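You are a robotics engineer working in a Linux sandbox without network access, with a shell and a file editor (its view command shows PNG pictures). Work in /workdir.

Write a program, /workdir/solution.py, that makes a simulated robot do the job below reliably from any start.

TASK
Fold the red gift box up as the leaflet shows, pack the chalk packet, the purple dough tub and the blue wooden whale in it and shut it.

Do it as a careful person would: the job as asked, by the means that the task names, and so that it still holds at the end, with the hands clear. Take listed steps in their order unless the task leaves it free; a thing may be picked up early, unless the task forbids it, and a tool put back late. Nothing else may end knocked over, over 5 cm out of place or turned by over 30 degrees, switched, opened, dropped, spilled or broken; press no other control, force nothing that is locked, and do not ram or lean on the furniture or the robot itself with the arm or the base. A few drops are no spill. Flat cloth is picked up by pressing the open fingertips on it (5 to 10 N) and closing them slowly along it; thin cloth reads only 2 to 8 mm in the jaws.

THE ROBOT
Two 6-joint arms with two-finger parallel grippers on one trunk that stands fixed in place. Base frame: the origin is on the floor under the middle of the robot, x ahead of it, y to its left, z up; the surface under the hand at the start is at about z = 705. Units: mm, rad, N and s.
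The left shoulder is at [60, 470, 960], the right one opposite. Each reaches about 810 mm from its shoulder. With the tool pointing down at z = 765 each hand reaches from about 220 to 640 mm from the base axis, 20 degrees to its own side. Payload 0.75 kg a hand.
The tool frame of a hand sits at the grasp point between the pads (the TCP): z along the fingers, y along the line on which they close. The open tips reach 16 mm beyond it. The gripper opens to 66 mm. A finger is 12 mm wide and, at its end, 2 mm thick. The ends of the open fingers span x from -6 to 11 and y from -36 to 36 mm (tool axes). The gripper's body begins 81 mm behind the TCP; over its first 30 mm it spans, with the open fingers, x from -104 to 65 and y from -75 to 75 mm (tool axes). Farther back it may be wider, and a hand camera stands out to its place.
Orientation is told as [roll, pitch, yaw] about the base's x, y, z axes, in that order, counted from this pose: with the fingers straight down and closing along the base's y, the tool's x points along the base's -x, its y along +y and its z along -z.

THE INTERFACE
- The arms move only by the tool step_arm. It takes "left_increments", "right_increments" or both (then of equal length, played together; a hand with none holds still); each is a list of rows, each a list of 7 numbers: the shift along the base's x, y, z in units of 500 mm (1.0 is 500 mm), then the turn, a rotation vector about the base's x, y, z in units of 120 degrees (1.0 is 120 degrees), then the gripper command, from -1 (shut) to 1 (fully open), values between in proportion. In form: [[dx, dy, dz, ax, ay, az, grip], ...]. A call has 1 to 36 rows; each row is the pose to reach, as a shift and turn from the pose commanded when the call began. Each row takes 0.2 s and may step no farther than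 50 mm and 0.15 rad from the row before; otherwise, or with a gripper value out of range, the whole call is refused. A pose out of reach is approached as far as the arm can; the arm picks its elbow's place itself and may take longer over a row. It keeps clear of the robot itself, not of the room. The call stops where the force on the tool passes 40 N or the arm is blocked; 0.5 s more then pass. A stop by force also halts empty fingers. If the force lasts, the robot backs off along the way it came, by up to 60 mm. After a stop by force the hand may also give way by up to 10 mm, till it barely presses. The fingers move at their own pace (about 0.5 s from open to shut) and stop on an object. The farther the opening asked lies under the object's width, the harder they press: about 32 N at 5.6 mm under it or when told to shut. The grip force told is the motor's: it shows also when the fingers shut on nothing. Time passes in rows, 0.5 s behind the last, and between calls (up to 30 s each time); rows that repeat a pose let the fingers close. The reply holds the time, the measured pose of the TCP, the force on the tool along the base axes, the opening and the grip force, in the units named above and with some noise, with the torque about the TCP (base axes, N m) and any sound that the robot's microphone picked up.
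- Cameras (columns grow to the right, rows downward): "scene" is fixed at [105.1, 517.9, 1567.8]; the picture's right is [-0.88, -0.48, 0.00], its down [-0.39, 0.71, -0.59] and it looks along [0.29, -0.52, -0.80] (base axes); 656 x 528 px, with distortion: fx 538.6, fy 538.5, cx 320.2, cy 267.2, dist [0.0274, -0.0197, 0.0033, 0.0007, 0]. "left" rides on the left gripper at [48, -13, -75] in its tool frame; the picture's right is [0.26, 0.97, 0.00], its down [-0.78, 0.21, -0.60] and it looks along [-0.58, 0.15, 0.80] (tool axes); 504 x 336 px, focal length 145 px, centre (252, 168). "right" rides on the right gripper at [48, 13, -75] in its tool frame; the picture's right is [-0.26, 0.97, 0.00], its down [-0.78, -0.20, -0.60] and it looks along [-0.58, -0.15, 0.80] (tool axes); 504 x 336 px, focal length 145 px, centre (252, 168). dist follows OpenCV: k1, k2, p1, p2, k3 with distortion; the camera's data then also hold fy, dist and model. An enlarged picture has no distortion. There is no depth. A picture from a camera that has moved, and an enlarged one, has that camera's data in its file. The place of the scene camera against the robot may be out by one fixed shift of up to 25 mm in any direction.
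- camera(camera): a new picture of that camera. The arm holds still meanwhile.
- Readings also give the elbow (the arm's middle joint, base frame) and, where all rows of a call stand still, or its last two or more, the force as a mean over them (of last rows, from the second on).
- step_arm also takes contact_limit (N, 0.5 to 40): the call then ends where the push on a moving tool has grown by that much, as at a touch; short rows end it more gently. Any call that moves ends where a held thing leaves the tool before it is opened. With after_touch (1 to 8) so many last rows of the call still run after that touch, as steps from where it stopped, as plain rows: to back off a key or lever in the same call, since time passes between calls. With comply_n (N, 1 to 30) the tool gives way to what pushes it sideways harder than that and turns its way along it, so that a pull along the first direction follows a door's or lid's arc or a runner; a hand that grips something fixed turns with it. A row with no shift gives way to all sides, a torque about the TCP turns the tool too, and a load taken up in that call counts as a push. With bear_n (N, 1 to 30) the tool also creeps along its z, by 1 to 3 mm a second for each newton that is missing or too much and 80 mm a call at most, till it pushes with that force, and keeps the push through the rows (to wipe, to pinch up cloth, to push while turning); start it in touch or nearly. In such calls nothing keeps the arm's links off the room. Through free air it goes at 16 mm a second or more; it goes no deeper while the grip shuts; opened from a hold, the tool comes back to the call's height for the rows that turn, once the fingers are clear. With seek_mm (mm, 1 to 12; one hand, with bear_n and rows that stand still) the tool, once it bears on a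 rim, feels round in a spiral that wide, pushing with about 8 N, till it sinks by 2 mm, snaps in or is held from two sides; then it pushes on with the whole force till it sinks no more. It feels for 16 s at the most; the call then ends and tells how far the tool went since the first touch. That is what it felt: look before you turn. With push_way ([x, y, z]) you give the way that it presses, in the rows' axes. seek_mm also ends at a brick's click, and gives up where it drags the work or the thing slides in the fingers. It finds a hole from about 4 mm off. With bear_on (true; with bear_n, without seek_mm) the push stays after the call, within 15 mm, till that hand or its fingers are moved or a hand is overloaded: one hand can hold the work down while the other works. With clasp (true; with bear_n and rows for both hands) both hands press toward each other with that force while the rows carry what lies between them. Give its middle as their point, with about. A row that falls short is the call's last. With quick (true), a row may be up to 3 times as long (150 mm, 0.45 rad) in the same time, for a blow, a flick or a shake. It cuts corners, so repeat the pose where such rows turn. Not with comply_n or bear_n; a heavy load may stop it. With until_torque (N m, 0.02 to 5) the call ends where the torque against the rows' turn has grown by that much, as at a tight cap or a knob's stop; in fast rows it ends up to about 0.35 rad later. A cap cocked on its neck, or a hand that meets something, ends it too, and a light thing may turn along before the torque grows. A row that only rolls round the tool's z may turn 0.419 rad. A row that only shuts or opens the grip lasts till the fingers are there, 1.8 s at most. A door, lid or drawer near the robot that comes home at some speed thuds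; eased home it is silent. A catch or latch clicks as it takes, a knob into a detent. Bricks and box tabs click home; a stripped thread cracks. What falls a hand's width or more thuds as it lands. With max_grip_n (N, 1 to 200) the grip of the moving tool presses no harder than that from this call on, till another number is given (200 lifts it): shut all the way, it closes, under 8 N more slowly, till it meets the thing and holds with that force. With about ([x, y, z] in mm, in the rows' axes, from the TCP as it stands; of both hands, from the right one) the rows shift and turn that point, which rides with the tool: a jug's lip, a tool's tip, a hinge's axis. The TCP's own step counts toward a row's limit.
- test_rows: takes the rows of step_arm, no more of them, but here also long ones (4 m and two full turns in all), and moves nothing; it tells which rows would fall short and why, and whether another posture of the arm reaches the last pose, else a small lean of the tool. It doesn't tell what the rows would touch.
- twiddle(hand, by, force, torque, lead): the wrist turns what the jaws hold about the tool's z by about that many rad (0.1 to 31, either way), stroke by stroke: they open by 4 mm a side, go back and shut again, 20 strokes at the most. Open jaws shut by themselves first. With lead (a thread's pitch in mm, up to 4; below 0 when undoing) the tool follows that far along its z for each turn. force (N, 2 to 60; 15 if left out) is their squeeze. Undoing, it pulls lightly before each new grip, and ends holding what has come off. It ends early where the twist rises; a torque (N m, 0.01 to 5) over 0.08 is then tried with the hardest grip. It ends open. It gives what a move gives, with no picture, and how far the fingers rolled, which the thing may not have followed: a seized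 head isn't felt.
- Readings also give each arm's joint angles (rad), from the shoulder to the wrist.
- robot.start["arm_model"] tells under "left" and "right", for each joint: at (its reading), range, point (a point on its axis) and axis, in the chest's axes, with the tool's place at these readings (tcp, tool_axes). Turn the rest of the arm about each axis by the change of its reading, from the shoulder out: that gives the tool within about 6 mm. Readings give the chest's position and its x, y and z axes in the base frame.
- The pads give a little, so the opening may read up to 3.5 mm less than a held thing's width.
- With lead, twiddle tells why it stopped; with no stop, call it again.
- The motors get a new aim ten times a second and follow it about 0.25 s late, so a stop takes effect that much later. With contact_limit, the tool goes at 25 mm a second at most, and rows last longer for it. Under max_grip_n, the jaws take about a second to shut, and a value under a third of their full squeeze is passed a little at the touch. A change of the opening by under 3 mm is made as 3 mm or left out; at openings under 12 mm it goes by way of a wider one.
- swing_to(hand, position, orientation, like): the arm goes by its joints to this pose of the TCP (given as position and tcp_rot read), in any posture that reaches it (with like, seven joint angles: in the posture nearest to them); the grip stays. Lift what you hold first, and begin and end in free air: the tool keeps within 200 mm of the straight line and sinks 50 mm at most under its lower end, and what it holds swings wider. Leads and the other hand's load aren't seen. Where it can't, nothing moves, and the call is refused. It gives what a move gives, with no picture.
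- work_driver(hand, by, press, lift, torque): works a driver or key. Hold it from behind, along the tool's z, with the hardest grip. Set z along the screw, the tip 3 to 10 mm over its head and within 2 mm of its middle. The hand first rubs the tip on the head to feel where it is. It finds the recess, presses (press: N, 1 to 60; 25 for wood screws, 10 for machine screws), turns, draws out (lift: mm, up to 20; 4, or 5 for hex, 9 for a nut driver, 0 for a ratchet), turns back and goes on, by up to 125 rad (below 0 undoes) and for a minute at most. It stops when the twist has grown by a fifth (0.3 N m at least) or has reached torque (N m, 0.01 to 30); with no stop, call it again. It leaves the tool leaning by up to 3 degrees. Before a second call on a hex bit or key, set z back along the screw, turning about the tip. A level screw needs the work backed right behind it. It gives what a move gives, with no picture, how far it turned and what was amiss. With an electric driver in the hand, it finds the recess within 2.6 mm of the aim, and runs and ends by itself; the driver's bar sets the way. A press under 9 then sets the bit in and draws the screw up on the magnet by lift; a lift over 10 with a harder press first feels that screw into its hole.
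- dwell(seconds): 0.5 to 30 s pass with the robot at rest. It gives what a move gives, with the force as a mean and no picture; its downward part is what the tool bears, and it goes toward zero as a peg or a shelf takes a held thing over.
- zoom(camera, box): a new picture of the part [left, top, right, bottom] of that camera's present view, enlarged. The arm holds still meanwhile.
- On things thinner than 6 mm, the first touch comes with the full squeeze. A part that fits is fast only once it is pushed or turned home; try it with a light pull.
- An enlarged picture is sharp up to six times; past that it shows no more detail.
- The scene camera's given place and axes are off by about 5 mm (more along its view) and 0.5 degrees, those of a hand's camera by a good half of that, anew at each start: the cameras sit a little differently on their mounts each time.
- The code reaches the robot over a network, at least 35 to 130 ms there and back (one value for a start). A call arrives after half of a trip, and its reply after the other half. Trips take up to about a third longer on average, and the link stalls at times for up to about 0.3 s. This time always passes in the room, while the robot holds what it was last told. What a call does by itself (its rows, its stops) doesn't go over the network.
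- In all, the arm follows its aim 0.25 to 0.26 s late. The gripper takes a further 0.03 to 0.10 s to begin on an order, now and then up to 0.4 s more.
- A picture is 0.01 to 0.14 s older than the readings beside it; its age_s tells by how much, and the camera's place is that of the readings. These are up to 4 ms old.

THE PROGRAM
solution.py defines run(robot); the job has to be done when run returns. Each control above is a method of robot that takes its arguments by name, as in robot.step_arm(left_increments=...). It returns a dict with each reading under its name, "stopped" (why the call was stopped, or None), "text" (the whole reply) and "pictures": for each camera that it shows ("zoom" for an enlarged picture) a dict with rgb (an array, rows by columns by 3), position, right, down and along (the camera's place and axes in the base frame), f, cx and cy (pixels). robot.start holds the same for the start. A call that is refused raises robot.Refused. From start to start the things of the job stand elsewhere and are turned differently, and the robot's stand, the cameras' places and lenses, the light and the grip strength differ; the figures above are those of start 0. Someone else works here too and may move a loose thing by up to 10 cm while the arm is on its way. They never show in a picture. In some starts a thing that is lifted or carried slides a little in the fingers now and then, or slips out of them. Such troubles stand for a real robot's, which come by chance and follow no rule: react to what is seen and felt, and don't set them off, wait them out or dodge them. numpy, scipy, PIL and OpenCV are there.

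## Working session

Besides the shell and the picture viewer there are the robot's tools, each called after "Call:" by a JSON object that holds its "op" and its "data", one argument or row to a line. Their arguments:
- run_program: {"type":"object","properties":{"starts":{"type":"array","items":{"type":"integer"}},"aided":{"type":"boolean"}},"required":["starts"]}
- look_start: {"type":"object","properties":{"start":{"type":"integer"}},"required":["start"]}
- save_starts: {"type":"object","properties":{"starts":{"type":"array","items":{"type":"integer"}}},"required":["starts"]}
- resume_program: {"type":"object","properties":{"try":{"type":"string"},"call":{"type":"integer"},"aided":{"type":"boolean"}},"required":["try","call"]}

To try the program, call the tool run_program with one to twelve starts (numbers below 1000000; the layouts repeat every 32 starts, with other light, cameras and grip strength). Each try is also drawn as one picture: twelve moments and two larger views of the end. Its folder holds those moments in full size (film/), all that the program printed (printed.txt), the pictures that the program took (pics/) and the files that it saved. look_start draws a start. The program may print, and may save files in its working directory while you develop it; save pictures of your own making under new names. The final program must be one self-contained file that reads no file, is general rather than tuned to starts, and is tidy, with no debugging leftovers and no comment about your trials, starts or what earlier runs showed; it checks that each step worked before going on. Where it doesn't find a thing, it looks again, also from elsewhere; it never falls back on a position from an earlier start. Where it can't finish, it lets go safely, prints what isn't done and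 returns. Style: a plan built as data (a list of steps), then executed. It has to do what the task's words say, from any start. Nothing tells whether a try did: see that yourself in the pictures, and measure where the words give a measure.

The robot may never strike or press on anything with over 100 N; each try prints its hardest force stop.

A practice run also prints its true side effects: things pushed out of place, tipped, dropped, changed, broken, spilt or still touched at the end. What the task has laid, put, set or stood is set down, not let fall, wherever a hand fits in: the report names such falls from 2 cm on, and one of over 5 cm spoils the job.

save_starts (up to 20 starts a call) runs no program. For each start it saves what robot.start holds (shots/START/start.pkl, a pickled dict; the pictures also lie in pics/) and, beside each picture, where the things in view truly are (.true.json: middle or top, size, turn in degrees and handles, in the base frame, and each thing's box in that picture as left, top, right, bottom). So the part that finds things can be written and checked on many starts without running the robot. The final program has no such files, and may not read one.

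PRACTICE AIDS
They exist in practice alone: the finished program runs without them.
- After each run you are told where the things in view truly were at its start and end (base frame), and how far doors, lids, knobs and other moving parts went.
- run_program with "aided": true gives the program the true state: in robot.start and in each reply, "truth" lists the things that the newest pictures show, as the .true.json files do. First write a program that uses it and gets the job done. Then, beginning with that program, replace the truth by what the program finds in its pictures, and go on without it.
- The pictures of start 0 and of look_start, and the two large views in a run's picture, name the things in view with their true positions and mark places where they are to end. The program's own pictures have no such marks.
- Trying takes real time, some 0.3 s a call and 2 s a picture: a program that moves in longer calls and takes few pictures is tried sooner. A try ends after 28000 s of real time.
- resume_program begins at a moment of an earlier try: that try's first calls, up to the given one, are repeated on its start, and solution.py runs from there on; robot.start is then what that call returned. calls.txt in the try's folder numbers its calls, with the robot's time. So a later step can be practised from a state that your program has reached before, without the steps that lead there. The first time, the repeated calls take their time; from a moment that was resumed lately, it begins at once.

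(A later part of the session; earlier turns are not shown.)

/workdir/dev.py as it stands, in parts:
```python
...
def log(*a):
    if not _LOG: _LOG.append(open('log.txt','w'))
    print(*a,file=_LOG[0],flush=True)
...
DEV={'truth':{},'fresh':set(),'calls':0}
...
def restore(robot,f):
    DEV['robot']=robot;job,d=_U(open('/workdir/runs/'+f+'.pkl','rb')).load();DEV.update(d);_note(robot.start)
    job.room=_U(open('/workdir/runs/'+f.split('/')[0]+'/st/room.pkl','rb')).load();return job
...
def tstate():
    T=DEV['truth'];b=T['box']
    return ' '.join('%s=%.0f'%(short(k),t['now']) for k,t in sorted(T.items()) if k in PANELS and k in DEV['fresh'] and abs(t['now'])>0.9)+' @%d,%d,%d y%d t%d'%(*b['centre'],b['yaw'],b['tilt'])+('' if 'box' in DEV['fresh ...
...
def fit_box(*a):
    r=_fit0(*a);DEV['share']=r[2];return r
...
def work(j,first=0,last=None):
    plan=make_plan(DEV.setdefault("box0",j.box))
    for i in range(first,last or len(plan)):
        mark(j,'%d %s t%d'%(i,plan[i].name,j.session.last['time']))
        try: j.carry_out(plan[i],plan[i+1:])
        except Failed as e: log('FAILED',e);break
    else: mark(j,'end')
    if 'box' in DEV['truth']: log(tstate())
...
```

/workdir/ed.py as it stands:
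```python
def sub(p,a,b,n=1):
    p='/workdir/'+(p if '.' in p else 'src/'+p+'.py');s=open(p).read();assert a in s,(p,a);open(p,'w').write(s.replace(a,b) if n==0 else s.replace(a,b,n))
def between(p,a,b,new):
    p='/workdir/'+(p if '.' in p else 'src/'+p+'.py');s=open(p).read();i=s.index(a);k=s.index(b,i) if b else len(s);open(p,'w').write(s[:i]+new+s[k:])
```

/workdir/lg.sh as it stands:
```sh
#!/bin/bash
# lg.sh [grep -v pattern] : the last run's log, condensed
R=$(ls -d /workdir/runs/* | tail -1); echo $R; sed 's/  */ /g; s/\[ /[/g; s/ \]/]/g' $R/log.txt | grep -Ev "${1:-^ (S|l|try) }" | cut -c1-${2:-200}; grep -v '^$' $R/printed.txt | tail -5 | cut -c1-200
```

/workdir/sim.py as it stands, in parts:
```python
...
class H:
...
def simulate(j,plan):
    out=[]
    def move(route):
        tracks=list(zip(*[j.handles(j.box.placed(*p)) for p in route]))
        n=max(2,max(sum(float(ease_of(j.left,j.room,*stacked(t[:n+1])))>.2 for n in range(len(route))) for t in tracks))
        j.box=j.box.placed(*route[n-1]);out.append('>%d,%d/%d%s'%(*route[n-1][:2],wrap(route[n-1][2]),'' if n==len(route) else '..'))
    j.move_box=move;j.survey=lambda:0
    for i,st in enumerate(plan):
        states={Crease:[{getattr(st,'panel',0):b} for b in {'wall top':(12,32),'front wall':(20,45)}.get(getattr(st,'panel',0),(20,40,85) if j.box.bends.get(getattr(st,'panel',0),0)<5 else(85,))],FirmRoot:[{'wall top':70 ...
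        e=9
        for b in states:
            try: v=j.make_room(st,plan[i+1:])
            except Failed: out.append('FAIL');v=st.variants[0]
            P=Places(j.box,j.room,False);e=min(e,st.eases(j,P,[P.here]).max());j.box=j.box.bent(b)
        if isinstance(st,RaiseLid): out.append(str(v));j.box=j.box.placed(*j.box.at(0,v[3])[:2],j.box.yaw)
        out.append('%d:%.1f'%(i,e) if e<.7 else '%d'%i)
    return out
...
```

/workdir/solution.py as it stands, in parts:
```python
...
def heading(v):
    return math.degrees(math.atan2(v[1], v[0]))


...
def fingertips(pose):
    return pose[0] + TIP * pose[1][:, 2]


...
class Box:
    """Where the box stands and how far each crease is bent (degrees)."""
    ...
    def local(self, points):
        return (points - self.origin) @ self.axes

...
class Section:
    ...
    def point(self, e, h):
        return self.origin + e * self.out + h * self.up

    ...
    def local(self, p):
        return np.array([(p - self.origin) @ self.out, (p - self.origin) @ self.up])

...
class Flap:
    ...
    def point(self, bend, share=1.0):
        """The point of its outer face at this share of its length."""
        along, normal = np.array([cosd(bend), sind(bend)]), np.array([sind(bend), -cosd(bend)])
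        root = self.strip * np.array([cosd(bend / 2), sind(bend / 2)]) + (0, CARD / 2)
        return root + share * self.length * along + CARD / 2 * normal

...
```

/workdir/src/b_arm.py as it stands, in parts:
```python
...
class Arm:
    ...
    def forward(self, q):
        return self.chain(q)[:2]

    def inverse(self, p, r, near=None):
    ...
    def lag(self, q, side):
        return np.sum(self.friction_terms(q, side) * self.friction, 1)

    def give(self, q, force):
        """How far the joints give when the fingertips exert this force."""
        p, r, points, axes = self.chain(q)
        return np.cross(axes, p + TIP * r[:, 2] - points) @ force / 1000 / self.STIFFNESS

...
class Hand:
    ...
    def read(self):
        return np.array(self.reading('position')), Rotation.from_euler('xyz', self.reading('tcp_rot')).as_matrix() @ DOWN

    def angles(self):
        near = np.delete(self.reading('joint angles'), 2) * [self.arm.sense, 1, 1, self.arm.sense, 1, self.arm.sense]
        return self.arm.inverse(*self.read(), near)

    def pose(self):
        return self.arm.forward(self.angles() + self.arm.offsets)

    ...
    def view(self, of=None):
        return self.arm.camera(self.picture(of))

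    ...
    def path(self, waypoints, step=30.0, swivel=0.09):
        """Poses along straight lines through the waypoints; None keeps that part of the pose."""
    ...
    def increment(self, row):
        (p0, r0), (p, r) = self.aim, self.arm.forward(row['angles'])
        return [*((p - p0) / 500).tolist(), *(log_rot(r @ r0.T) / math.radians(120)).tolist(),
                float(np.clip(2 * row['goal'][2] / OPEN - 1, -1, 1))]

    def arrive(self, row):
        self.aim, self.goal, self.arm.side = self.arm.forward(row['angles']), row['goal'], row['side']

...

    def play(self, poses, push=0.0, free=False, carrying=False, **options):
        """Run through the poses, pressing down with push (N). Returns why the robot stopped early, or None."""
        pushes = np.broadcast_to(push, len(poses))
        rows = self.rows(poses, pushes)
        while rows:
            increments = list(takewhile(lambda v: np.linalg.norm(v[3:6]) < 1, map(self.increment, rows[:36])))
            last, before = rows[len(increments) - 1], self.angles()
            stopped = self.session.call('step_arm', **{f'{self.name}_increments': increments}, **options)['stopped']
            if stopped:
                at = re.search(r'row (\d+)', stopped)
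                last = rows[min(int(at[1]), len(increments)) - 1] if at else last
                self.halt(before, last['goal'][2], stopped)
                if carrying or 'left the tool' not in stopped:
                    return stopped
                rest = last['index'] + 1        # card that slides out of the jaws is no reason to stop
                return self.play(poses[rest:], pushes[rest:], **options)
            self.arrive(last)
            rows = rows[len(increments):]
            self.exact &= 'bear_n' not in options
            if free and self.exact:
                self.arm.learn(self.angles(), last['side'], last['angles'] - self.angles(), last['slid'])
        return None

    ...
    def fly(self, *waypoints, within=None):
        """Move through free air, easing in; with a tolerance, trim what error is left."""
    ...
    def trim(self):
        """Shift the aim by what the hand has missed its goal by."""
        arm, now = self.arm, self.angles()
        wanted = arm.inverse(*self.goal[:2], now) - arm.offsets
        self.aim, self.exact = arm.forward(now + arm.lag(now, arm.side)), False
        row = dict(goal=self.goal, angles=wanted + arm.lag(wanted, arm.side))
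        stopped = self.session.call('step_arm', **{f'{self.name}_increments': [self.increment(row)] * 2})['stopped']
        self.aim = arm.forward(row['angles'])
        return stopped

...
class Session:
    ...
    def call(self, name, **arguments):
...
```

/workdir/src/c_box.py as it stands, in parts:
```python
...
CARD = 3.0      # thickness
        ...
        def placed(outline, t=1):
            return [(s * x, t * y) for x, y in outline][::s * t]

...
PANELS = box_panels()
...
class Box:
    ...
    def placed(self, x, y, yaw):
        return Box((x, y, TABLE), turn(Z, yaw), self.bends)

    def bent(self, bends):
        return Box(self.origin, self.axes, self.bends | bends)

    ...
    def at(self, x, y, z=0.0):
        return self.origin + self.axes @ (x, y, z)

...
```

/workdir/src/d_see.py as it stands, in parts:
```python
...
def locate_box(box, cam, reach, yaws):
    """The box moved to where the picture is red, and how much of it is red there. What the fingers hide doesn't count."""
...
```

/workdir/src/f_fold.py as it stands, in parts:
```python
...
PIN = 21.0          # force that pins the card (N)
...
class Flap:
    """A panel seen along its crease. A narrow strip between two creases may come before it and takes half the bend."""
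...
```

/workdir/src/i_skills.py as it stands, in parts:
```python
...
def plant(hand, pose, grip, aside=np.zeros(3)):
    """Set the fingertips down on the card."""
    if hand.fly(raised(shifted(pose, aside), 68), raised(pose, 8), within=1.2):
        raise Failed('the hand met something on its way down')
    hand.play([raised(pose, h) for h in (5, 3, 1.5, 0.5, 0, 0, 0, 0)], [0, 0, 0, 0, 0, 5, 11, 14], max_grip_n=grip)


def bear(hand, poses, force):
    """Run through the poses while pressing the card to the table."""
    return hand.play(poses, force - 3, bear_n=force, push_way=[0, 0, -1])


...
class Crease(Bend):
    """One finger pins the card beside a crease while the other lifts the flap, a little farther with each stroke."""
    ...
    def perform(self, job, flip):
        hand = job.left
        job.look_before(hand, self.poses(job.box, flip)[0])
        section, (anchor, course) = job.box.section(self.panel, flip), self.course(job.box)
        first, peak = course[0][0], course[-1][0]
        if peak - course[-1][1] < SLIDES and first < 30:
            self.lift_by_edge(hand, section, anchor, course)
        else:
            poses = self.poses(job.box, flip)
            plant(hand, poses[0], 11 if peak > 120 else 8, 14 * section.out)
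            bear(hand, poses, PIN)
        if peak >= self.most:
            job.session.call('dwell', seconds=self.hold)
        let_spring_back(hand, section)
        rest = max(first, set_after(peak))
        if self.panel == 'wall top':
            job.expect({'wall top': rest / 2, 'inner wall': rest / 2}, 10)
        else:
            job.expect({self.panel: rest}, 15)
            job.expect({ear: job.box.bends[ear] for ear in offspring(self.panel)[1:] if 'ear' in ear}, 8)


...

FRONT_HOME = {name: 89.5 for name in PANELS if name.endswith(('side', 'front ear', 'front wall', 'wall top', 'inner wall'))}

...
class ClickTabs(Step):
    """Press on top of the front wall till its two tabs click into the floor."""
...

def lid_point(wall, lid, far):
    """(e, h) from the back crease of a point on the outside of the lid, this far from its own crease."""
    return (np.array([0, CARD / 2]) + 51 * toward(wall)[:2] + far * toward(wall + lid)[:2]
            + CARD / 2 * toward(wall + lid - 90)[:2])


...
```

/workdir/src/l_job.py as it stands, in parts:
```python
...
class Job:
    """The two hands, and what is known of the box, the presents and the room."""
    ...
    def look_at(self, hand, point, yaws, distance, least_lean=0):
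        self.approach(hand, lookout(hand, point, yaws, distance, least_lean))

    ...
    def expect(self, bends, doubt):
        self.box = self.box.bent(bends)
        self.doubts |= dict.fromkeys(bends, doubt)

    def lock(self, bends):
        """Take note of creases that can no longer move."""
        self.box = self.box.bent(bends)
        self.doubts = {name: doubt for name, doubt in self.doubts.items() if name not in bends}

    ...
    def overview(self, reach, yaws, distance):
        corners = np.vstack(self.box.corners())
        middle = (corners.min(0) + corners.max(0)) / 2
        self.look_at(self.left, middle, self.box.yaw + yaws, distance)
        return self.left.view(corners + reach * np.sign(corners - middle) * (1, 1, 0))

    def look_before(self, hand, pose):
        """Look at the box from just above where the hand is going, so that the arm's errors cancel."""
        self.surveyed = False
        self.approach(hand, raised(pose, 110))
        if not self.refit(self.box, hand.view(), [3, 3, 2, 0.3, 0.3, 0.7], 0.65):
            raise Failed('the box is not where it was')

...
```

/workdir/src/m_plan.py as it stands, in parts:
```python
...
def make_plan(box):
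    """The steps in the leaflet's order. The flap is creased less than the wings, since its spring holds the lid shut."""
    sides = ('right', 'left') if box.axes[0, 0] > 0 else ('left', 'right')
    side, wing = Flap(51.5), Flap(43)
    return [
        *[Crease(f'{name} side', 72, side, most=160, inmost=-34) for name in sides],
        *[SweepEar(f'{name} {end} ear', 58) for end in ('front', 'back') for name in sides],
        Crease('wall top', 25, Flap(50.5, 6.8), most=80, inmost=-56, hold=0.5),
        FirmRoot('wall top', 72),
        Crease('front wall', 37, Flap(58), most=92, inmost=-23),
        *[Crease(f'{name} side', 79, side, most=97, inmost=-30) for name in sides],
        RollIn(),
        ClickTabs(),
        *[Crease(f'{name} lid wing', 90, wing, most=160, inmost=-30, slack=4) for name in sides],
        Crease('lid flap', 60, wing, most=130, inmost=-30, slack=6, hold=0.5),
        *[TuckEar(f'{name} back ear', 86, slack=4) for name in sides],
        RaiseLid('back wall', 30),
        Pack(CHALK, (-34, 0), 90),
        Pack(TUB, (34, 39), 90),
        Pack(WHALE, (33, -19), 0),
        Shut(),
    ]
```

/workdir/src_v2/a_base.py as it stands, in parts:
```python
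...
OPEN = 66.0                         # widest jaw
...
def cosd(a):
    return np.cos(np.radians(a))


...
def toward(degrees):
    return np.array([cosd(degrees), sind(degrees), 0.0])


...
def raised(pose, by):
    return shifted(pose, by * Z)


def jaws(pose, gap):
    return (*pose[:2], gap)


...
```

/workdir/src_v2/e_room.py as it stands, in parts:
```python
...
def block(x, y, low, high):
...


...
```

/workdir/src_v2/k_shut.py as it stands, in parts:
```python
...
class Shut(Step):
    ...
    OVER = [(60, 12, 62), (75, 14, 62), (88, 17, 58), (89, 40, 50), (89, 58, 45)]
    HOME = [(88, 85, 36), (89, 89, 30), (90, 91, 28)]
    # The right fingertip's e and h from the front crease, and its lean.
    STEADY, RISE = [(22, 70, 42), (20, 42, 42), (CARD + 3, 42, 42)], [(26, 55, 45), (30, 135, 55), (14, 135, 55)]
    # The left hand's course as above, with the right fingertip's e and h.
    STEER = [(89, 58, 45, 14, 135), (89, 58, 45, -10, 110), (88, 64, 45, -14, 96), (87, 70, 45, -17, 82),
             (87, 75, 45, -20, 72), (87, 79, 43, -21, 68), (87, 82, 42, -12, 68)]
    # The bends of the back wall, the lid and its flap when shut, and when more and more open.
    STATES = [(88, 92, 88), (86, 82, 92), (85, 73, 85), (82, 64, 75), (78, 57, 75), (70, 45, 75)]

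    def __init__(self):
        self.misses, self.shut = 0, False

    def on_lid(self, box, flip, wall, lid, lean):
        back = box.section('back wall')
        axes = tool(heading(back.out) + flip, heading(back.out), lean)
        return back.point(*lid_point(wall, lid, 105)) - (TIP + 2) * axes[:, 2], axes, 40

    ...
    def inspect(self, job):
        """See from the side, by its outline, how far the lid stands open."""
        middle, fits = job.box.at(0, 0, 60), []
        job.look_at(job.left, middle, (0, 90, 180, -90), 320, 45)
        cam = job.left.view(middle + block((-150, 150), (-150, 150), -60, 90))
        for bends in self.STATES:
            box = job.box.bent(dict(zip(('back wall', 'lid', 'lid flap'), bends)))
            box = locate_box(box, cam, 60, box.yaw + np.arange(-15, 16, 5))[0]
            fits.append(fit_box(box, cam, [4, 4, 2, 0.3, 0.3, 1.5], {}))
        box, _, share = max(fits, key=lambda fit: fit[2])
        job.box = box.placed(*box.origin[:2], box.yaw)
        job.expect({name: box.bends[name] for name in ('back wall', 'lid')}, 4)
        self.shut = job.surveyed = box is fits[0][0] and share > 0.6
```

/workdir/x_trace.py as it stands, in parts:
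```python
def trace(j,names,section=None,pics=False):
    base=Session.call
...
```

```bash
cd /workdir; python3 - <<'E'
from ed import sub
s=open('src/i_skills.py').read()
a=s.index("FRONT_HOME =");b=s.index("def lid_point")
new='''def front_bends(wall, top, inner, rest):
    """The bends of the front wall and the two panels on it, and of the sides and ears that it takes in."""
    return ({name: rest for name in PANELS if name.endswith(('side', 'front ear'))}
            | {'front wall': wall, 'wall top': top, 'inner wall': inner})


def inner_wall_point(wall, over, far=40):
    """(e, h) from the front crease of a point on the outside of the inner wall, which is bent over against the front wall."""
    return (np.array([0, CARD / 2]) + 51 * toward(wall)[:2] + 7 * toward(wall + min(85, 0.62 * over))[:2]
            + far * toward(wall + over)[:2] + CARD / 2 * toward(wall + over - 90)[:2])


class RollIn(Step):
    """Lever the front wall up over the ears by its inner wall, fold that down, and draw its two tabs into the floor."""

    name, tries = 'roll the front wall over the ears and click it home', 5
    # The front wall's bend, and how far the inner wall is bent over.
    LEVER = [(70, 106), (82, 108)]
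    # How far the inner wall is bent over, how far along it the inner finger bears, and the roll.
    FOLD = [(104, 40, -18), (115, 40, -12), (130, 41, -6), (143, 43, 0), (153, 44, 4)]
    # The inner fingertip's height and the gap. The finger rises, which helps the tabs over the floor.
    SQUEEZE = [(14, 22), (17, 16), (20, 12), (24, 12)]
    STATES = [front_bends(*bends) for bends in ((89.5, 84, 96, 89.5), (86, 80, 62, 89), (55, 60, 45, 82), (48, 55, 35, 81))]

    def __init__(self):
        self.doubled = False

    def lever(self, box, flip):
        section, wall = box.section('front wall', flip), box.bends['front wall']
        if wall > 75:
            return [section.pose(-50, h, 0, OPEN) for h in (85, 70, 45, 20)]
        over = min(box.bends['wall top'] + box.bends['inner wall'], 150 - wall)
        bends = [(wall, at) for at in np.linspace(over - 22, 160 - wall, 6)] + self.LEVER
        return [section.pose(*inner_wall_point(*at), -12, OPEN) for at in bends]

    def fold(self, section):
        tips = [(*inner_wall_point(90, over, far), roll) for over, far, roll in self.FOLD]
        return [section.pose(e, h, roll, -e / cosd(roll)) for e, h, roll in tips]

    def poses(self, box, flip):
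        return self.lever(box, flip) + self.fold(box.section('front wall', flip))

    def done(self, job):
        return job.session.clicks >= 2

    def will_do(self, job):
        return self.doubled and job.box.bends['front wall'] > 82

    def fold_over(self, hand, lever, fold):
        """True once the inner wall is down. The ears may be dragged under it; then a lift lets them spring out again."""
        hand.move(*lever[1:-2], step=3)
        bear(hand, hand.path([*lever[-2:], (None,)], step=2), 5)
        for _ in range(3):
            if not hand.move(*fold, step=2, swivel=0.05, contact_limit=18):
                return True
            hand.move(raised(fold[0], 12), (None,), step=3, swivel=0.05)
        return False

    def squeeze(self, hand, section):
        """True once the two walls lie together."""
        for _ in range(3):
            for h, gap in self.SQUEEZE:
                hand.move(jaws(section.pose(2 - gap, h, 8, gap), max(0, gap - 12)), (None,), step=2, max_grip_n=200)
            hand.move(jaws(section.pose(-8.5, 24, 0, 10), 0), (None,), step=2, swivel=0.05)
            if hand.gap < 11:
                return True
            hand.move((None, None, hand.gap + 6), (None,), section.pose(-32, 13, 4, 32), step=3)
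        return False

    def perform(self, job, flip):
        hand, sprung = job.left, job.box.bends['front wall'] <= 75
        job.look_before(hand, job.box.section('front wall', flip).pose(-30, 20, 0, OPEN))
        section, lever = job.box.section('front wall', flip), self.lever(job.box, flip)
        hand.fly(raised(lever[0], 25), lever[0], within=1.5)
        if sprung:
            job.session.clicks = 0
            down = self.fold_over(hand, lever, self.fold(section))
        else:
            down = not hand.move(*lever, self.fold(section)[-1], step=5, contact_limit=18)
        self.doubled = down and self.squeeze(hand, section)
        for grip in (14, 18, 11):
            if self.doubled and not self.done(job):
                hand.move(section.pose(-13, 28, -4, 19), step=8)
                hand.move((None, None, 0), (None,), (None,), max_grip_n=grip)
                bear(hand, [hand.goal] * 14, 29)
                hand.move(jaws(raised(hand.pose(), 3), 19), (None,), (None,))
        hand.move((None, None, min(OPEN, hand.gap + 14)), (None,), max_grip_n=200)
        hand.move(raised(hand.goal, 75))
        if self.done(job):
            job.lock(self.STATES[0])
        else:
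            job.tell_apart(job.overview(60, np.array([0, 180]), 400), self.STATES, 7)


'''
open('src/i_skills.py','w').write(s[:a]+new+s[b:])
sub('src/i_skills.py','''            poses = self.poses(job.box, flip)
            plant(hand, poses[0], 11 if peak > 120 else 8, 14 * section.out)
            bear(hand, poses, PIN)
''','''            poses, grip = self.poses(job.box, flip), 11 if peak > 120 else 8
            plant(hand, poses[0], grip, 14 * section.out)
            bear(hand, poses, 1.9 * grip)
''')
sub('src/m_plan.py',"        ClickTabs(),\n","")
sub('src/m_plan.py',"Crease('front wall', 37, Flap(58), most=92, inmost=-23)","Crease('front wall', 45, Flap(58), most=92, inmost=-23)")
sub('src/l_job.py','''    def look_before(self''','''    def tell_apart(self, cam, states, doubt):
        """Take the box to be in that one of some states which fits a picture best. Gives it, and the share of edges found."""
        fits = []
        for bends in states:
            box = locate_box(self.box.bent(bends), cam, 60, self.box.yaw + np.arange(-15, 16, 5))[0]
            fits.append((*fit_box(box, cam, [4, 4, 2, 0.3, 0.3, 1.5], {}), bends))
        box, _, share, bends = max(fits, key=lambda fit: fit[2])
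        self.box = box.placed(*box.origin[:2], box.yaw)
        self.expect(bends, doubt)
        return bends, share

    def look_before(self''')
s=open('src/k_shut.py').read()
a=s.index("        middle, fits = job.box.at(0, 0, 60), []")
s=s[:a]+'''        middle = job.box.at(0, 0, 60)
        job.look_at(job.left, middle, (0, 90, 180, -90), 320, 45)
        bends, share = job.tell_apart(job.left.view(middle + block((-150, 150), (-150, 150), -60, 90)), self.STATES, 4)
        self.shut = job.surveyed = bends is self.STATES[0] and share > 0.6

'''
s=s.replace('''    STATES = [(88, 92, 88), (86, 82, 92), (85, 73, 85), (82, 64, 75), (78, 57, 75), (70, 45, 75)]
''','''    STATES = [dict(zip(('back wall', 'lid', 'lid flap'), bends))
              for bends in ((88, 92, 88), (86, 82, 92), (85, 73, 85), (82, 64, 75), (78, 57, 75), (70, 45, 75))]
''')
open('src/k_shut.py','w').write(s)
sub('sim.py',"ClickTabs:[{}],","")
E
cat >> dev.py <<'E'
_tell0=Job.tell_apart
def _tell(s,cam,states,doubt):
    r=_tell0(s,cam,states,doubt);log(' told',states.index(r[0]),'%.2f'%r[1],'box' in DEV['truth'] and tstate());return r
Job.tell_apart=_tell
E
cat > r.py <<'E'
def run(robot):
    j=restore(robot,'090_start27/st/432')
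    N='front wall','wall top','inner wall','left front ear','right front ear'
    trace(j,N);work(j,11,12)
E
./mk.sh x_trace.py r.py
```

```text
(no output)
```

Call:
{"op": "resume_program", "data": {
  "try": "090_start27",
  "call": 432,
  "aided": true
}}

```text
start 27: the program ran to its end; ended at 949 s after 88 calls; force stops 4, the hardest at 46 N; side effects: none; picture: runs/097_start27/film.png
truly, at the start (base frame, mm): red gift box middle [463.0, 394.0, 706.0], turned -179.0 degrees; chalk packet middle [521.0, -107.0, 720.0], turned -94.0 degrees; red gift box inside top [463.0, 393.0, 708.0], turned -179.0 degrees; purple dough tub middle [435.0, -104.0, 725.0], turned -99.0 degrees; blue wooden whale middle [355.0, -77.0, 720.0], turned -107.0 degrees; red gift box right back ear middle [349.0, 290.0, 706.0], turned to 0.0 degrees (shut 90.0, open 0.0); red gift box right lid wing middle [361.0, 190.0, 706.0], turned to 0.0 degrees (shut 90.0, open 0.0); red gift box back wall middle [465.0, 292.0, 706.0], turned to -0.0 degrees (shut 90.0, open 0.0); red gift box lid middle [467.0, 195.0, 706.0], turned to 0.0 degrees (shut 90.0, open 0.0); red gift box right side middle [346.0, 392.0, 706.0], turned to 0.0 degrees (shut 90.0, open 0.0); tray of presents middle [436.0, -94.0, 712.0], turned -99.0 degrees; red gift box lid flap middle [469.0, 103.0, 706.0], turned to 0.0 degrees (shut 90.0, open 0.0); red gift box left lid wing middle [574.0, 194.0, 706.0], turned to 0.0 degrees (shut 90.0, open 0.0); red gift box left back ear middle [582.0, 295.0, 706.0], turned to 0.0 degrees (shut 90.0, open 0.0); red gift box left side middle [581.0, 397.0, 706.0], turned to 0.0 degrees (shut 90.0, open 0.0); red gift box right front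 ear middle [344.0, 494.0, 706.0], turned to -0.0 degrees (shut 90.0, open 0.0)
truly, at the end (base frame, mm): red gift box middle [399.0, 328.0, 706.0], turned 177.0 degrees; chalk packet middle [520.0, -108.0, 720.0], turned -92.0 degrees; red gift box inside top [398.0, 327.0, 708.0], turned 177.0 degrees; purple dough tub middle [434.0, -107.0, 725.0], turned -97.0 degrees; blue wooden whale middle [353.0, -81.0, 720.0], turned -106.0 degrees; red gift box right back ear middle [330.0, 252.0, 732.0], turned to 76.1 degrees (shut 90.0, open 0.0); red gift box left back ear middle [459.0, 243.0, 733.0], turned to 72.0 degrees (shut 90.0, open 0.0); red gift box back wall middle [393.0, 226.0, 706.0], turned to -0.0 degrees (shut 90.0, open 0.0); red gift box right side middle [307.0, 333.0, 732.0], turned to 89.0 degrees (shut 90.0, open 0.0); red gift box wall top middle [403.0, 402.0, 758.0], turned to 79.1 degrees (shut 90.0, open 0.0); red gift box lid middle [388.0, 129.0, 706.0], turned to -0.0 degrees (shut 90.0, open 0.0); red gift box left side middle [491.0, 323.0, 732.0], turned to 88.7 degrees (shut 90.0, open 0.0); red gift box right lid wing middle [281.0, 132.0, 707.0], turned to 0.2 degrees (shut 90.0, open 0.0); red gift box inner wall middle [402.0, 398.0, 734.0], turned to 100.0 degrees (shut 90.0, open 0.0); red gift box front wall middle [403.0, 405.0, 732.0], turned to 89.5 degrees (shut 90.0, open 0.0); red gift box right front ear middle [340.0, 405.0, 733.0], turned to 89.6 degrees (shut 90.0, open 0.0)
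truly, parts that move: red gift box right back ear turns from 90 (shut) to 0 (open) degrees: 0 at the start, 0 to 76.6 on the way, 76.1 at the end; red gift box right lid wing turns from 90 (shut) to 0 (open) degrees: 0 at the start, 0 to 0.2 on the way, 0.2 at the end; red gift box back wall turns from 90 (shut) to 0 (open) degrees: -0 at the start, -2.1 to 3.9 on the way, -0 at the end; red gift box lid turns from 90 (shut) to 0 (open) degrees: 0 at the start, -1 to 1.5 on the way, -0 at the end; red gift box right side turns from 90 (shut) to 0 (open) degrees: 0 at the start, 0 to 89.9 on the way, 89 at the end; red gift box lid flap turns from 90 (shut) to 0 (open) degrees: 0 at the start, 0 to 0 on the way, 0 at the end; red gift box left lid wing turns from 90 (shut) to 0 (open) degrees: 0 at the start, 0 to 0.4 on the way, 0.4 at the end; red gift box left back ear turns from 90 (shut) to 0 (open) degrees: 0 at the start, 0 to 72.5 on the way, 72 at the end
```

```bash
cd /workdir; ./lg.sh ' sw tips'
```

```text
/workdir/runs/097_start27
== mark 432 11 roll the front wall over the ears and click it home t802
 S 435 0.95 414,346/177 [8 5 1] iw=5/28 lfe=61/81 
 try 1 ease 1.9
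 437 st tips [4. 129.] gap 66 sq 0 F [0. 0. 1.] fw=51 iw=28 lfe=81 rfe=79 @406,341,707 t0
 l 439 0.98 414,343/177 [8 2 1] iw=6/28 lfe=61/81 
 440 st tips [63. 79.] gap 66 sq 0 F [1. -2. 1.] fw=51 iw=28 lfe=81 rfe=79 @406,341,707 t0
 441 st tips [63. 78.] gap 66 sq 0 F [-1. 0. 0.] fw=51 iw=28 lfe=81 rfe=79 @406,341,707 t0
 442 st tips [61. 78.] gap 66 sq 0 F [-0. -0. 1.] fw=51 iw=28 lfe=81 rfe=79 @406,341,707 t0
 443 st tips [63. 78.] gap 66 sq 0 F [-2. -1. 0.] fw=51 iw=28 lfe=81 rfe=79 @406,341,707 t0
 444 st tips [25. 59.] gap 66 sq 0 F [-2. 1. 6.] fw=53 iw=38 lfe=81 rfe=81 @406,341,707 t0
 445 st tips [-6. 46.] gap 66 sq 0 F [0. 1. 4.] fw=84 iw=38 lfe=120 rfe=125 @406,341,706 t0
 call 446 step_arm row 18 the held thing left the tool; C=M 
 446 st tips [-20. 26.] gap 35 sq 0 F [-0. -1. 2.] fw=88 iw=54 lfe=89 rfe=90 @407,333,706 t0
 447 st tips [-15. 23.] gap 28 sq 2 F [-3. -0. 3.] fw=88 iw=58 lfe=90 rfe=90 @406,337,706 t0
 448 st tips [-14. 23.] gap 20 sq 33 F [-3. -1. 8.] fw=90 iw=74 lfe=90 rfe=90 @406,335,707 t0
 449 st tips [-6. 25.] gap 12 sq 22 F [2. -1. 2.] fw=90 iw=106 lfe=90 rfe=90 @405,339,707 t0
 450 st tips [-5. 25.] gap 9 sq 27 F [1. -1. 1.] fw=90 iw=109 lfe=90 rfe=90 @404,339,707 t0
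 451 st tips [-4. 28.] gap 9 sq 26 F [2. -0. -2.] fw=90 iw=110 lfe=90 rfe=90 @403,340,709 t2
 452 st tips [-4. 27.] gap 8 sq 24 F [4. -0. -2.] fw=90 iw=113 lfe=90 rfe=90 @402,340,709 t1
 453 st tips [-4. 30.] gap 18 sq 2 F [2. 0. -2.] fw=88 iw=94 lfe=90 rfe=90 @402,345,708 t1
 454 st tips [-4. 30.] gap 12 sq 13 F [-1. 0. 0.] fw=89 iw=100 lfe=90 rfe=90 @401,342,708 t1
 455 st tips [-5. 3.] gap 14 sq 12 F [0. -1. 20.] fw=89 iw=102 lfe=90 rfe=90 @400,342,706 t0
 call 456 step_arm row 3 passed its limit at 46 N 
 456 st tips [-5. 2.] gap 19 sq 0 F [-1. 0. 4.] fw=89 iw=102 lfe=90 rfe=90 @402,341,706 t0
 457 st tips [-2. 28.] gap 19 sq 1 F [2. -0. -2.] fw=89 iw=96 lfe=90 rfe=90 @401,348,726 t4
 458 st tips [-3. 28.] gap 15 sq 16 F [0. -0. 0.] fw=89 iw=100 lfe=90 rfe=90 @399,345,726 t4
 459 st tips [-2. 2.] gap 14 sq 16 F [-7. 2. 25.] fw=89 iw=102 lfe=90 rfe=90 @391,346,706 t0
 call 460 step_arm row 3 passed its limit at 44 N 
 460 st tips [-2. 2.] gap 20 sq 0 F [-1. -0. 7.] fw=89 iw=102 lfe=90 rfe=90 @392,344,706 t0
 461 st tips [-2. 29.] gap 19 sq 2 F [0. -0. -2.] fw=89 iw=95 lfe=90 rfe=90 @401,347,727 t4
 462 st tips [-4. 29.] gap 16 sq 9 F [2. -0. -0.] fw=89 iw=97 lfe=90 rfe=90 @400,345,727 t4
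 call 463 step_arm row 7 passed its limit at 41 N 
 463 st tips [-2. 2.] gap 16 sq 9 F [-1. -0. 5.] fw=89 iw=98 lfe=90 rfe=90 @390,347,706 t0
 464 st tips [-2. 7.] gap 18 sq 2 F [2. 0. -2.] fw=89 iw=95 lfe=90 rfe=90 @390,348,710 t1
 465 st tips [-3. 7.] gap 33 sq 0 F [1. -1. 0.] fw=88 iw=82 lfe=89 rfe=89 @391,354,706 t0
 466 st tips [1. 83.] gap 32 sq 1 F [0. -1. -2.] fw=88 iw=85 lfe=89 rfe=90 @395,358,767 t11
 467 st tips [-2. 139.] gap 32 sq 2 F [1. -1. -2.] fw=88 iw=84 lfe=89 rfe=89 @395,360,811 t20
 call 468 step_arm None ['heard: thud']
 468 st tips [-3. 139.] gap 66 sq 0 F [0. 0. 1.] fw=54 iw=61 lfe=84 rfe=85 @395,362,707 t0
 told 2 0.93 iw=61 lbe=72 lfe=84 ls=85 rbe=76 rfe=85 rs=87 @395,362,707 y176 t0
 S 474 0.94 403,367/176 [8 5 2] fw=54/? wt=68/52 iw=44/61 rs=88/87 rfe=82/85 ls=86/85 lfe=82/84 
 try 1 ease 3.6
 l 477 0.90 403,366/176 [8 4 0] wt=69/52 iw=44/61 rfe=82/85 lfe=81/84 
 478 st tips [38. 76.] gap 66 sq 0 F [0. 1. 0.] fw=54 wt=52 iw=61 lfe=84 rfe=85 @395,362,707 t0
 479 st tips [38. 75.] gap 66 sq 0 F [1. 1. 1.] fw=54 wt=52 iw=61 lfe=84 rfe=85 @395,362,707 t0
 480 st tips [36. 75.] gap 66 sq 0 F [0. 0. -0.] fw=54 wt=52 iw=61 lfe=84 rfe=85 @395,362,707 t0
 481 st tips [18. 59.] gap 66 sq 0 F [1. 1. 1.] fw=54 wt=52 iw=61 lfe=84 rfe=85 @395,362,707 t0
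 482 st tips [-4. 42.] gap 66 sq 0 F [1. 2. 7.] fw=73 wt=52 iw=66 lfe=105 rfe=88 @395,362,706 t0
 483 st tips [-24. 39.] gap 47 sq 30 F [1. -1. 0.] fw=56 wt=14 iw=105 lfe=87 rfe=87 @398,334,707 t0
 484 st tips [-22. 55.] gap 50 sq 10 F [0. -0. -2.] fw=48 wt=28 iw=86 lfe=82 rfe=84 @398,336,717 t4
 485 st tips [-23. 39.] gap 47 sq 30 F [0. 0. 1.] fw=56 wt=12 iw=105 lfe=90 rfe=86 @396,337,707 t0
 486 st tips [-22. 56.] gap 49 sq 11 F [0. 0. -2.] fw=48 wt=28 iw=87 lfe=82 rfe=84 @401,335,718 t3
 487 st tips [-22. 38.] gap 47 sq 32 F [1. -0. 0.] fw=55 wt=14 iw=106 lfe=87 rfe=87 @398,336,707 t0
 488 st tips [-22. 55.] gap 48 sq 0 F [1. 0. -2.] fw=51 wt=31 iw=62 lfe=81 rfe=84 @397,330,707 t0
 489 st tips [-22. 54.] gap 62 sq 0 F [2. 1. -0.] fw=51 wt=31 iw=62 lfe=81 rfe=84 @397,330,707 t0
 490 st tips [-24. 130.] gap 62 sq 0 F [0. 0. -2.] fw=51 wt=31 iw=62 lfe=81 rfe=84 @397,330,707 t0
 491 st tips [-23. 129.] gap 66 sq 0 F [2. 1. -1.] fw=51 wt=31 iw=62 lfe=81 rfe=84 @397,330,707 t0
 told 3 0.89 fw=51 iw=62 lbe=72 lfe=81 ls=82 rbe=76 rfe=84 rs=87 wt=31 @397,330,707 y177 t0
 S 497 0.98 405,335/176 [9 5 2] fw=47/? wt=69/31 iw=28/62 rs=87/87 rfe=79/84 ls=83/82 lfe=80/81 
 try 1 ease 3.5
 l 500 1.00 404,333/176 [8 4 1] iw=32/62 rfe=79/84 lfe=80/81 
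 501 st tips [48. 74.] gap 66 sq 0 F [-1. 0. 1.] fw=51 iw=62 lfe=81 rfe=84 @397,330,707 t0
 502 st tips [26. 54.] gap 66 sq 0 F [-2. 1. 8.] fw=53 iw=64 lfe=84 rfe=85 @397,330,706 t0
 503 st tips [-3. 43.] gap 66 sq 0 F [-1. 3. 11.] fw=82 iw=65 lfe=123 rfe=88 @398,329,706 t0
 504 st tips [-16. 15.] gap 27 sq 2 F [-2. -1. 2.] fw=88 iw=91 lfe=90 rfe=90 @398,325,707 t0
 call 505 step_arm row 3 the held thing left the tool; C=M 
 505 st tips [-10. 16.] gap 10 sq 7 F [-1. 0. 2.] fw=90 iw=109 lfe=90 rfe=90 @399,324,707 t1
 506 st tips [-8. 22.] gap 9 sq 33 F [2. -1. 0.] fw=90 iw=110 lfe=90 rfe=90 @400,326,710 t2
 507 st tips [-5. 24.] gap 8 sq 34 F [2. -1. -1.] fw=90 iw=111 lfe=90 rfe=90 @400,329,711 t3
 508 st tips [-5. 28.] gap 8 sq 33 F [1. 0. -1.] fw=90 iw=112 lfe=90 rfe=90 @400,330,713 t4
 509 st tips [-4. 26.] gap 8 sq 32 F [2. 1. -2.] fw=90 iw=116 lfe=90 rfe=90 @401,330,718 t1
 510 st tips [-4. 30.] gap 17 sq 2 F [1. -0. -2.] fw=89 iw=104 lfe=90 rfe=90 @400,334,714 t3
 511 st tips [-3. 30.] gap 9 sq 19 F [-2. -0. -0.] fw=90 iw=107 lfe=90 rfe=90 @399,330,720 t1
 call 512 step_arm None ['heard: click, click']
 512 st tips [-3. 5.] gap 9 sq 19 F [-4. 3. 26.] fw=90 iw=100 lfe=90 rfe=90 @396,330,709 t2
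 call 513 step_arm row 3 passed its limit at 43 N 
 513 st tips [-5. 2.] gap 10 sq 1 F [0. -1. 8.] fw=90 iw=100 lfe=90 rfe=90 @399,329,706 t0
 514 st tips [-3. 3.] gap 24 sq 0 F [-2. 0. 0.] fw=90 iw=100 lfe=90 rfe=90 @399,328,706 t0
 515 st tips [-0. 80.] gap 24 sq 0 F [1. -1. -1.] fw=90 iw=100 lfe=90 rfe=90 @399,328,706 t0
 516 st tips [-0. 99.] gap 24 sq 0 F [1. -0. -2.] fw=90 iw=100 lfe=90 rfe=90 @399,328,706 t0
 517 st tips [-2. 100.] gap 66 sq 0 F [0. 1. -2.] fw=90 iw=100 lfe=90 rfe=90 @399,328,706 t0
 S 520 0.99 406,332/177 [8 4 0] 
== mark 520 end
fw=90 iw=100 lbe=72 ls=89 rbe=76 rfe=90 rs=89 wt=79 @399,328,706 y177 t0
```

```bash
cd /workdir; python3 - <<'E'
from ed import sub
s=open('src/i_skills.py').read()
a=s.index("class RollIn");b=s.index("def lid_point")
new='''class RollIn(Step):
    """Lever the front wall up over the ears by its inner wall, fold that down, and draw its two tabs into the floor."""

    name, tries = 'roll the front wall over the ears and click it home', 5
    # The front wall's bend, how far the inner wall is bent over, and how far along each of them a finger bears.
    LEVER = [(62, 104, 38, 37), (72, 106, 38, 36), (82, 107, 37, 36), (90, 103, 35, 36)]
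    FOLD = [(90, 115, 32, 38), (90, 130, 25, 40), (90, 143, 19, 42), (90, 153, 16, 43)]
    # The inner fingertip's height and the gap. The finger rises, which helps the tabs over the floor.
    SQUEEZE = [(16, 22), (19, 16), (22, 12), (24, 12)]
    STATES = [front_bends(*bends) for bends in ((89.5, 84, 96, 89.5), (86, 80, 62, 89), (55, 60, 50, 83), (48, 55, 35, 81))]

    def __init__(self):
        self.doubled = False

    def astride(self, section, course):
        poses = []
        for wall, over, outer, inner in course:
            tip = inner_wall_point(wall, over, inner)
            across = Flap(outer).point(wall) - tip
            poses.append(section.pose(*tip, heading(across), np.linalg.norm(across)))
        return poses

    def entry(self, box, flip):
        """The way onto the inner wall, which presses it on the ears; or round it, if it is down already."""
        section, wall = box.section('front wall', flip), box.bends['front wall']
        if wall > 75:
            return [section.pose(-50, h, 0, OPEN) for h in (85, 70, 45, 20)]
        over = min(box.bends['wall top'] + box.bends['inner wall'], 150 - wall)
        return [section.pose(*inner_wall_point(wall, at, 38), -14, OPEN) for at in np.linspace(over - 22, 160 - wall, 6)]

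    def poses(self, box, flip):
        return self.entry(box, flip) + self.astride(box.section('front wall', flip), self.LEVER + self.FOLD)

    def done(self, job):
        return job.session.clicks >= 2

    def will_do(self, job):
        return self.doubled and job.box.bends['front wall'] > 82

    def draw_home(self, hand, section, grip):
        """Squeeze the two walls together, then slide down them with a lighter grip."""
        for h, gap in self.SQUEEZE:
            hand.move(jaws(section.pose(2 - gap, h, 8, gap), max(0, gap - 12)), (None,), step=2, max_grip_n=200)
        hand.move(jaws(section.pose(-8.5, 24, 0, 10), 0), (None,), step=2, swivel=0.05)
        hand.move(jaws(section.pose(-8.5, 24, -4, 10), 0), (None,), (None,), max_grip_n=grip)
        bear(hand, [hand.goal] * 12, 27)
        hand.reckon(27)
        self.doubled = hand.gap < 10.5

    def perform(self, job, flip):
        hand, sprung = job.left, job.box.bends['front wall'] <= 75
        job.look_before(hand, job.box.section('front wall', flip).pose(-30, 20, 0, OPEN))
        section, entry = job.box.section('front wall', flip), self.entry(job.box, flip)
        hand.fly(raised(entry[0], 25), entry[0], within=1.5)
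        hand.move(*entry[1:], step=4, max_grip_n=12)
        fold = self.astride(section, self.FOLD)
        if sprung:
            job.session.clicks = 0
            bear(hand, hand.path([*self.astride(section, self.LEVER), (None,)], step=2, swivel=0.05), 6)
            hand.reckon(6)
        blocked = hand.move(*fold[0 if sprung else -1:], step=2, swivel=0.05, contact_limit=18)
        for grip in (14, 18, 16):
            if not blocked and not self.done(job):
                hand.move(fold[-1], step=4)
                self.draw_home(hand, section, grip)
        hand.move(jaws(raised(hand.goal, 3), OPEN), (None,), (None,), (None,), max_grip_n=200)
        hand.move(raised(hand.goal, 80), step=10)
        if self.done(job):
            job.lock(self.STATES[0])
        else:
            job.tell_apart(job.overview(60, np.array([0, 180]), 400), self.STATES, 7)


'''
open('src/i_skills.py','w').write(s[:a]+new+s[b:])
sub('src/i_skills.py','def inner_wall_point(wall, over, far=40):','def inner_wall_point(wall, over, far):')
sub('src/b_arm.py','''    def play(self''','''    def reckon(self, push=0.0):
        """Reckon the aim afresh from where the hand rests, pressing down with push (N)."""
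        q, arm = self.angles(), self.arm
        self.goal, self.exact = (*self.pose(), self.goal[2]), False
        self.aim = arm.forward(q + arm.lag(q, arm.side) + arm.give(q, -push * Z))

    def play(self''')
sub('src/b_arm.py','''        arm, now = self.arm, self.angles()
        wanted = arm.inverse(*self.goal[:2], now) - arm.offsets
        self.aim, self.exact = arm.forward(now + arm.lag(now, arm.side)), False
        row = dict(goal=self.goal, angles=wanted + arm.lag(wanted, arm.side))
        stopped = self.session.call('step_arm', **{f'{self.name}_increments': [self.increment(row)] * 2})['stopped']
        self.aim = arm.forward(row['angles'])
''','''        arm = self.arm
        wanted = arm.inverse(*self.goal[:2], self.angles()) - arm.offsets
        row = dict(goal=self.goal, angles=wanted + arm.lag(wanted, arm.side), side=arm.side)
        self.reckon()
        stopped = self.session.call('step_arm', **{f'{self.name}_increments': [self.increment(row)] * 2})['stopped']
        self.arrive(row)
''')
E
./mk.sh x_trace.py r.py; cat > t.py <<'E'
import glob
exec(open('solution.py').read().split('# ---- development')[0])
b=Box((0,0,0),np.eye(3));s=b.section('front wall')
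for p in RollIn().astride(s,RollIn.LEVER+RollIn.FOLD):
    c=s.local(fingertips(p));a=s.local(s.origin+p[1][:,1]);print((c-a*p[2]/2).round(),(c+a*p[2]/2).round(),round(heading(a)),round(p[2]))
E
python3 t.py
```

```text
[-16.  63.] [19. 34.] -39 45
[-25.  57.] [13. 37.] -28 44
[-35.  52.] [ 7. 38.] -18 43
[-42.  49.] [ 1. 36.] -16 45
[-42.  40.] [ 2. 34.] -9 44
[-39.  29.] [ 2. 26.] -4 40
[-33.  20.] [ 1. 20.] 0 35
[-28.  15.] [ 1. 17.] 4 29
```

Call:
{"op": "resume_program", "data": {
  "try": "090_start27",
  "call": 432,
  "aided": true
}}

```text
start 27: the program ran to its end; ended at 902 s after 63 calls; force stops 0; side effects: none; picture: runs/098_start27/film.png
truly, at the start (base frame, mm): red gift box middle [463.0, 394.0, 706.0], turned -179.0 degrees; chalk packet middle [521.0, -107.0, 720.0], turned -94.0 degrees; red gift box inside top [463.0, 393.0, 708.0], turned -179.0 degrees; purple dough tub middle [435.0, -104.0, 725.0], turned -99.0 degrees; blue wooden whale middle [355.0, -77.0, 720.0], turned -107.0 degrees; red gift box right back ear middle [349.0, 290.0, 706.0], turned to 0.0 degrees (shut 90.0, open 0.0); red gift box right lid wing middle [361.0, 190.0, 706.0], turned to 0.0 degrees (shut 90.0, open 0.0); red gift box back wall middle [465.0, 292.0, 706.0], turned to -0.0 degrees (shut 90.0, open 0.0); red gift box lid middle [467.0, 195.0, 706.0], turned to 0.0 degrees (shut 90.0, open 0.0); red gift box right side middle [346.0, 392.0, 706.0], turned to 0.0 degrees (shut 90.0, open 0.0); tray of presents middle [436.0, -94.0, 712.0], turned -99.0 degrees; red gift box lid flap middle [469.0, 103.0, 706.0], turned to 0.0 degrees (shut 90.0, open 0.0); red gift box left lid wing middle [574.0, 194.0, 706.0], turned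 to 0.0 degrees (shut 90.0, open 0.0); red gift box left back ear middle [582.0, 295.0, 706.0], turned to 0.0 degrees (shut 90.0, open 0.0); red gift box left side middle [581.0, 397.0, 706.0], turned to 0.0 degrees (shut 90.0, open 0.0); red gift box right front ear middle [344.0, 494.0, 706.0], turned to -0.0 degrees (shut 90.0, open 0.0)
truly, at the end (base frame, mm): red gift box middle [405.0, 308.0, 706.0], turned 178.0 degrees; chalk packet middle [520.0, -109.0, 720.0], turned -92.0 degrees; red gift box inside top [405.0, 306.0, 708.0], turned 178.0 degrees; purple dough tub middle [433.0, -108.0, 725.0], turned -97.0 degrees; blue wooden whale middle [353.0, -82.0, 720.0], turned -105.0 degrees; red gift box right back ear middle [338.0, 231.0, 732.0], turned to 76.4 degrees (shut 90.0, open 0.0); red gift box left back ear middle [467.0, 224.0, 733.0], turned to 72.2 degrees (shut 90.0, open 0.0); red gift box back wall middle [401.0, 206.0, 707.0], turned to 0.0 degrees (shut 90.0, open 0.0); red gift box wall top middle [408.0, 382.0, 758.0], turned to 80.9 degrees (shut 90.0, open 0.0); red gift box right side middle [313.0, 312.0, 732.0], turned to 89.3 degrees (shut 90.0, open 0.0); red gift box left side middle [497.0, 305.0, 732.0], turned to 88.8 degrees (shut 90.0, open 0.0); red gift box lid middle [397.0, 109.0, 707.0], turned to -0.0 degrees (shut 90.0, open 0.0); red gift box inner wall middle [408.0, 378.0, 733.0], turned to 98.2 degrees (shut 90.0, open 0.0); red gift box right lid wing middle [291.0, 110.0, 707.0], turned to 0.2 degrees (shut 90.0, open 0.0); red gift box front wall middle [408.0, 385.0, 732.0], turned to 89.5 degrees (shut 90.0, open 0.0); red gift box right front ear middle [345.0, 384.0, 732.0], turned to 89.6 degrees (shut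 90.0, open 0.0)
truly, parts that move: red gift box right back ear turns from 90 (shut) to 0 (open) degrees: 0 at the start, 0 to 76.6 on the way, 76.4 at the end; red gift box right lid wing turns from 90 (shut) to 0 (open) degrees: 0 at the start, 0 to 0.2 on the way, 0.2 at the end; red gift box back wall turns from 90 (shut) to 0 (open) degrees: -0 at the start, -1.2 to 2.6 on the way, 0 at the end; red gift box lid turns from 90 (shut) to 0 (open) degrees: 0 at the start, 0 to 0.1 on the way, -0 at the end; red gift box right side turns from 90 (shut) to 0 (open) degrees: 0 at the start, 0 to 92.1 on the way, 89.3 at the end; red gift box lid flap turns from 90 (shut) to 0 (open) degrees: 0 at the start, 0 to 0 on the way, 0 at the end; red gift box left lid wing turns from 90 (shut) to 0 (open) degrees: 0 at the start, 0 to 0 on the way, 0 at the end; red gift box left back ear turns from 90 (shut) to 0 (open) degrees: 0 at the start, 0 to 72.5 on the way, 72.2 at the end
```

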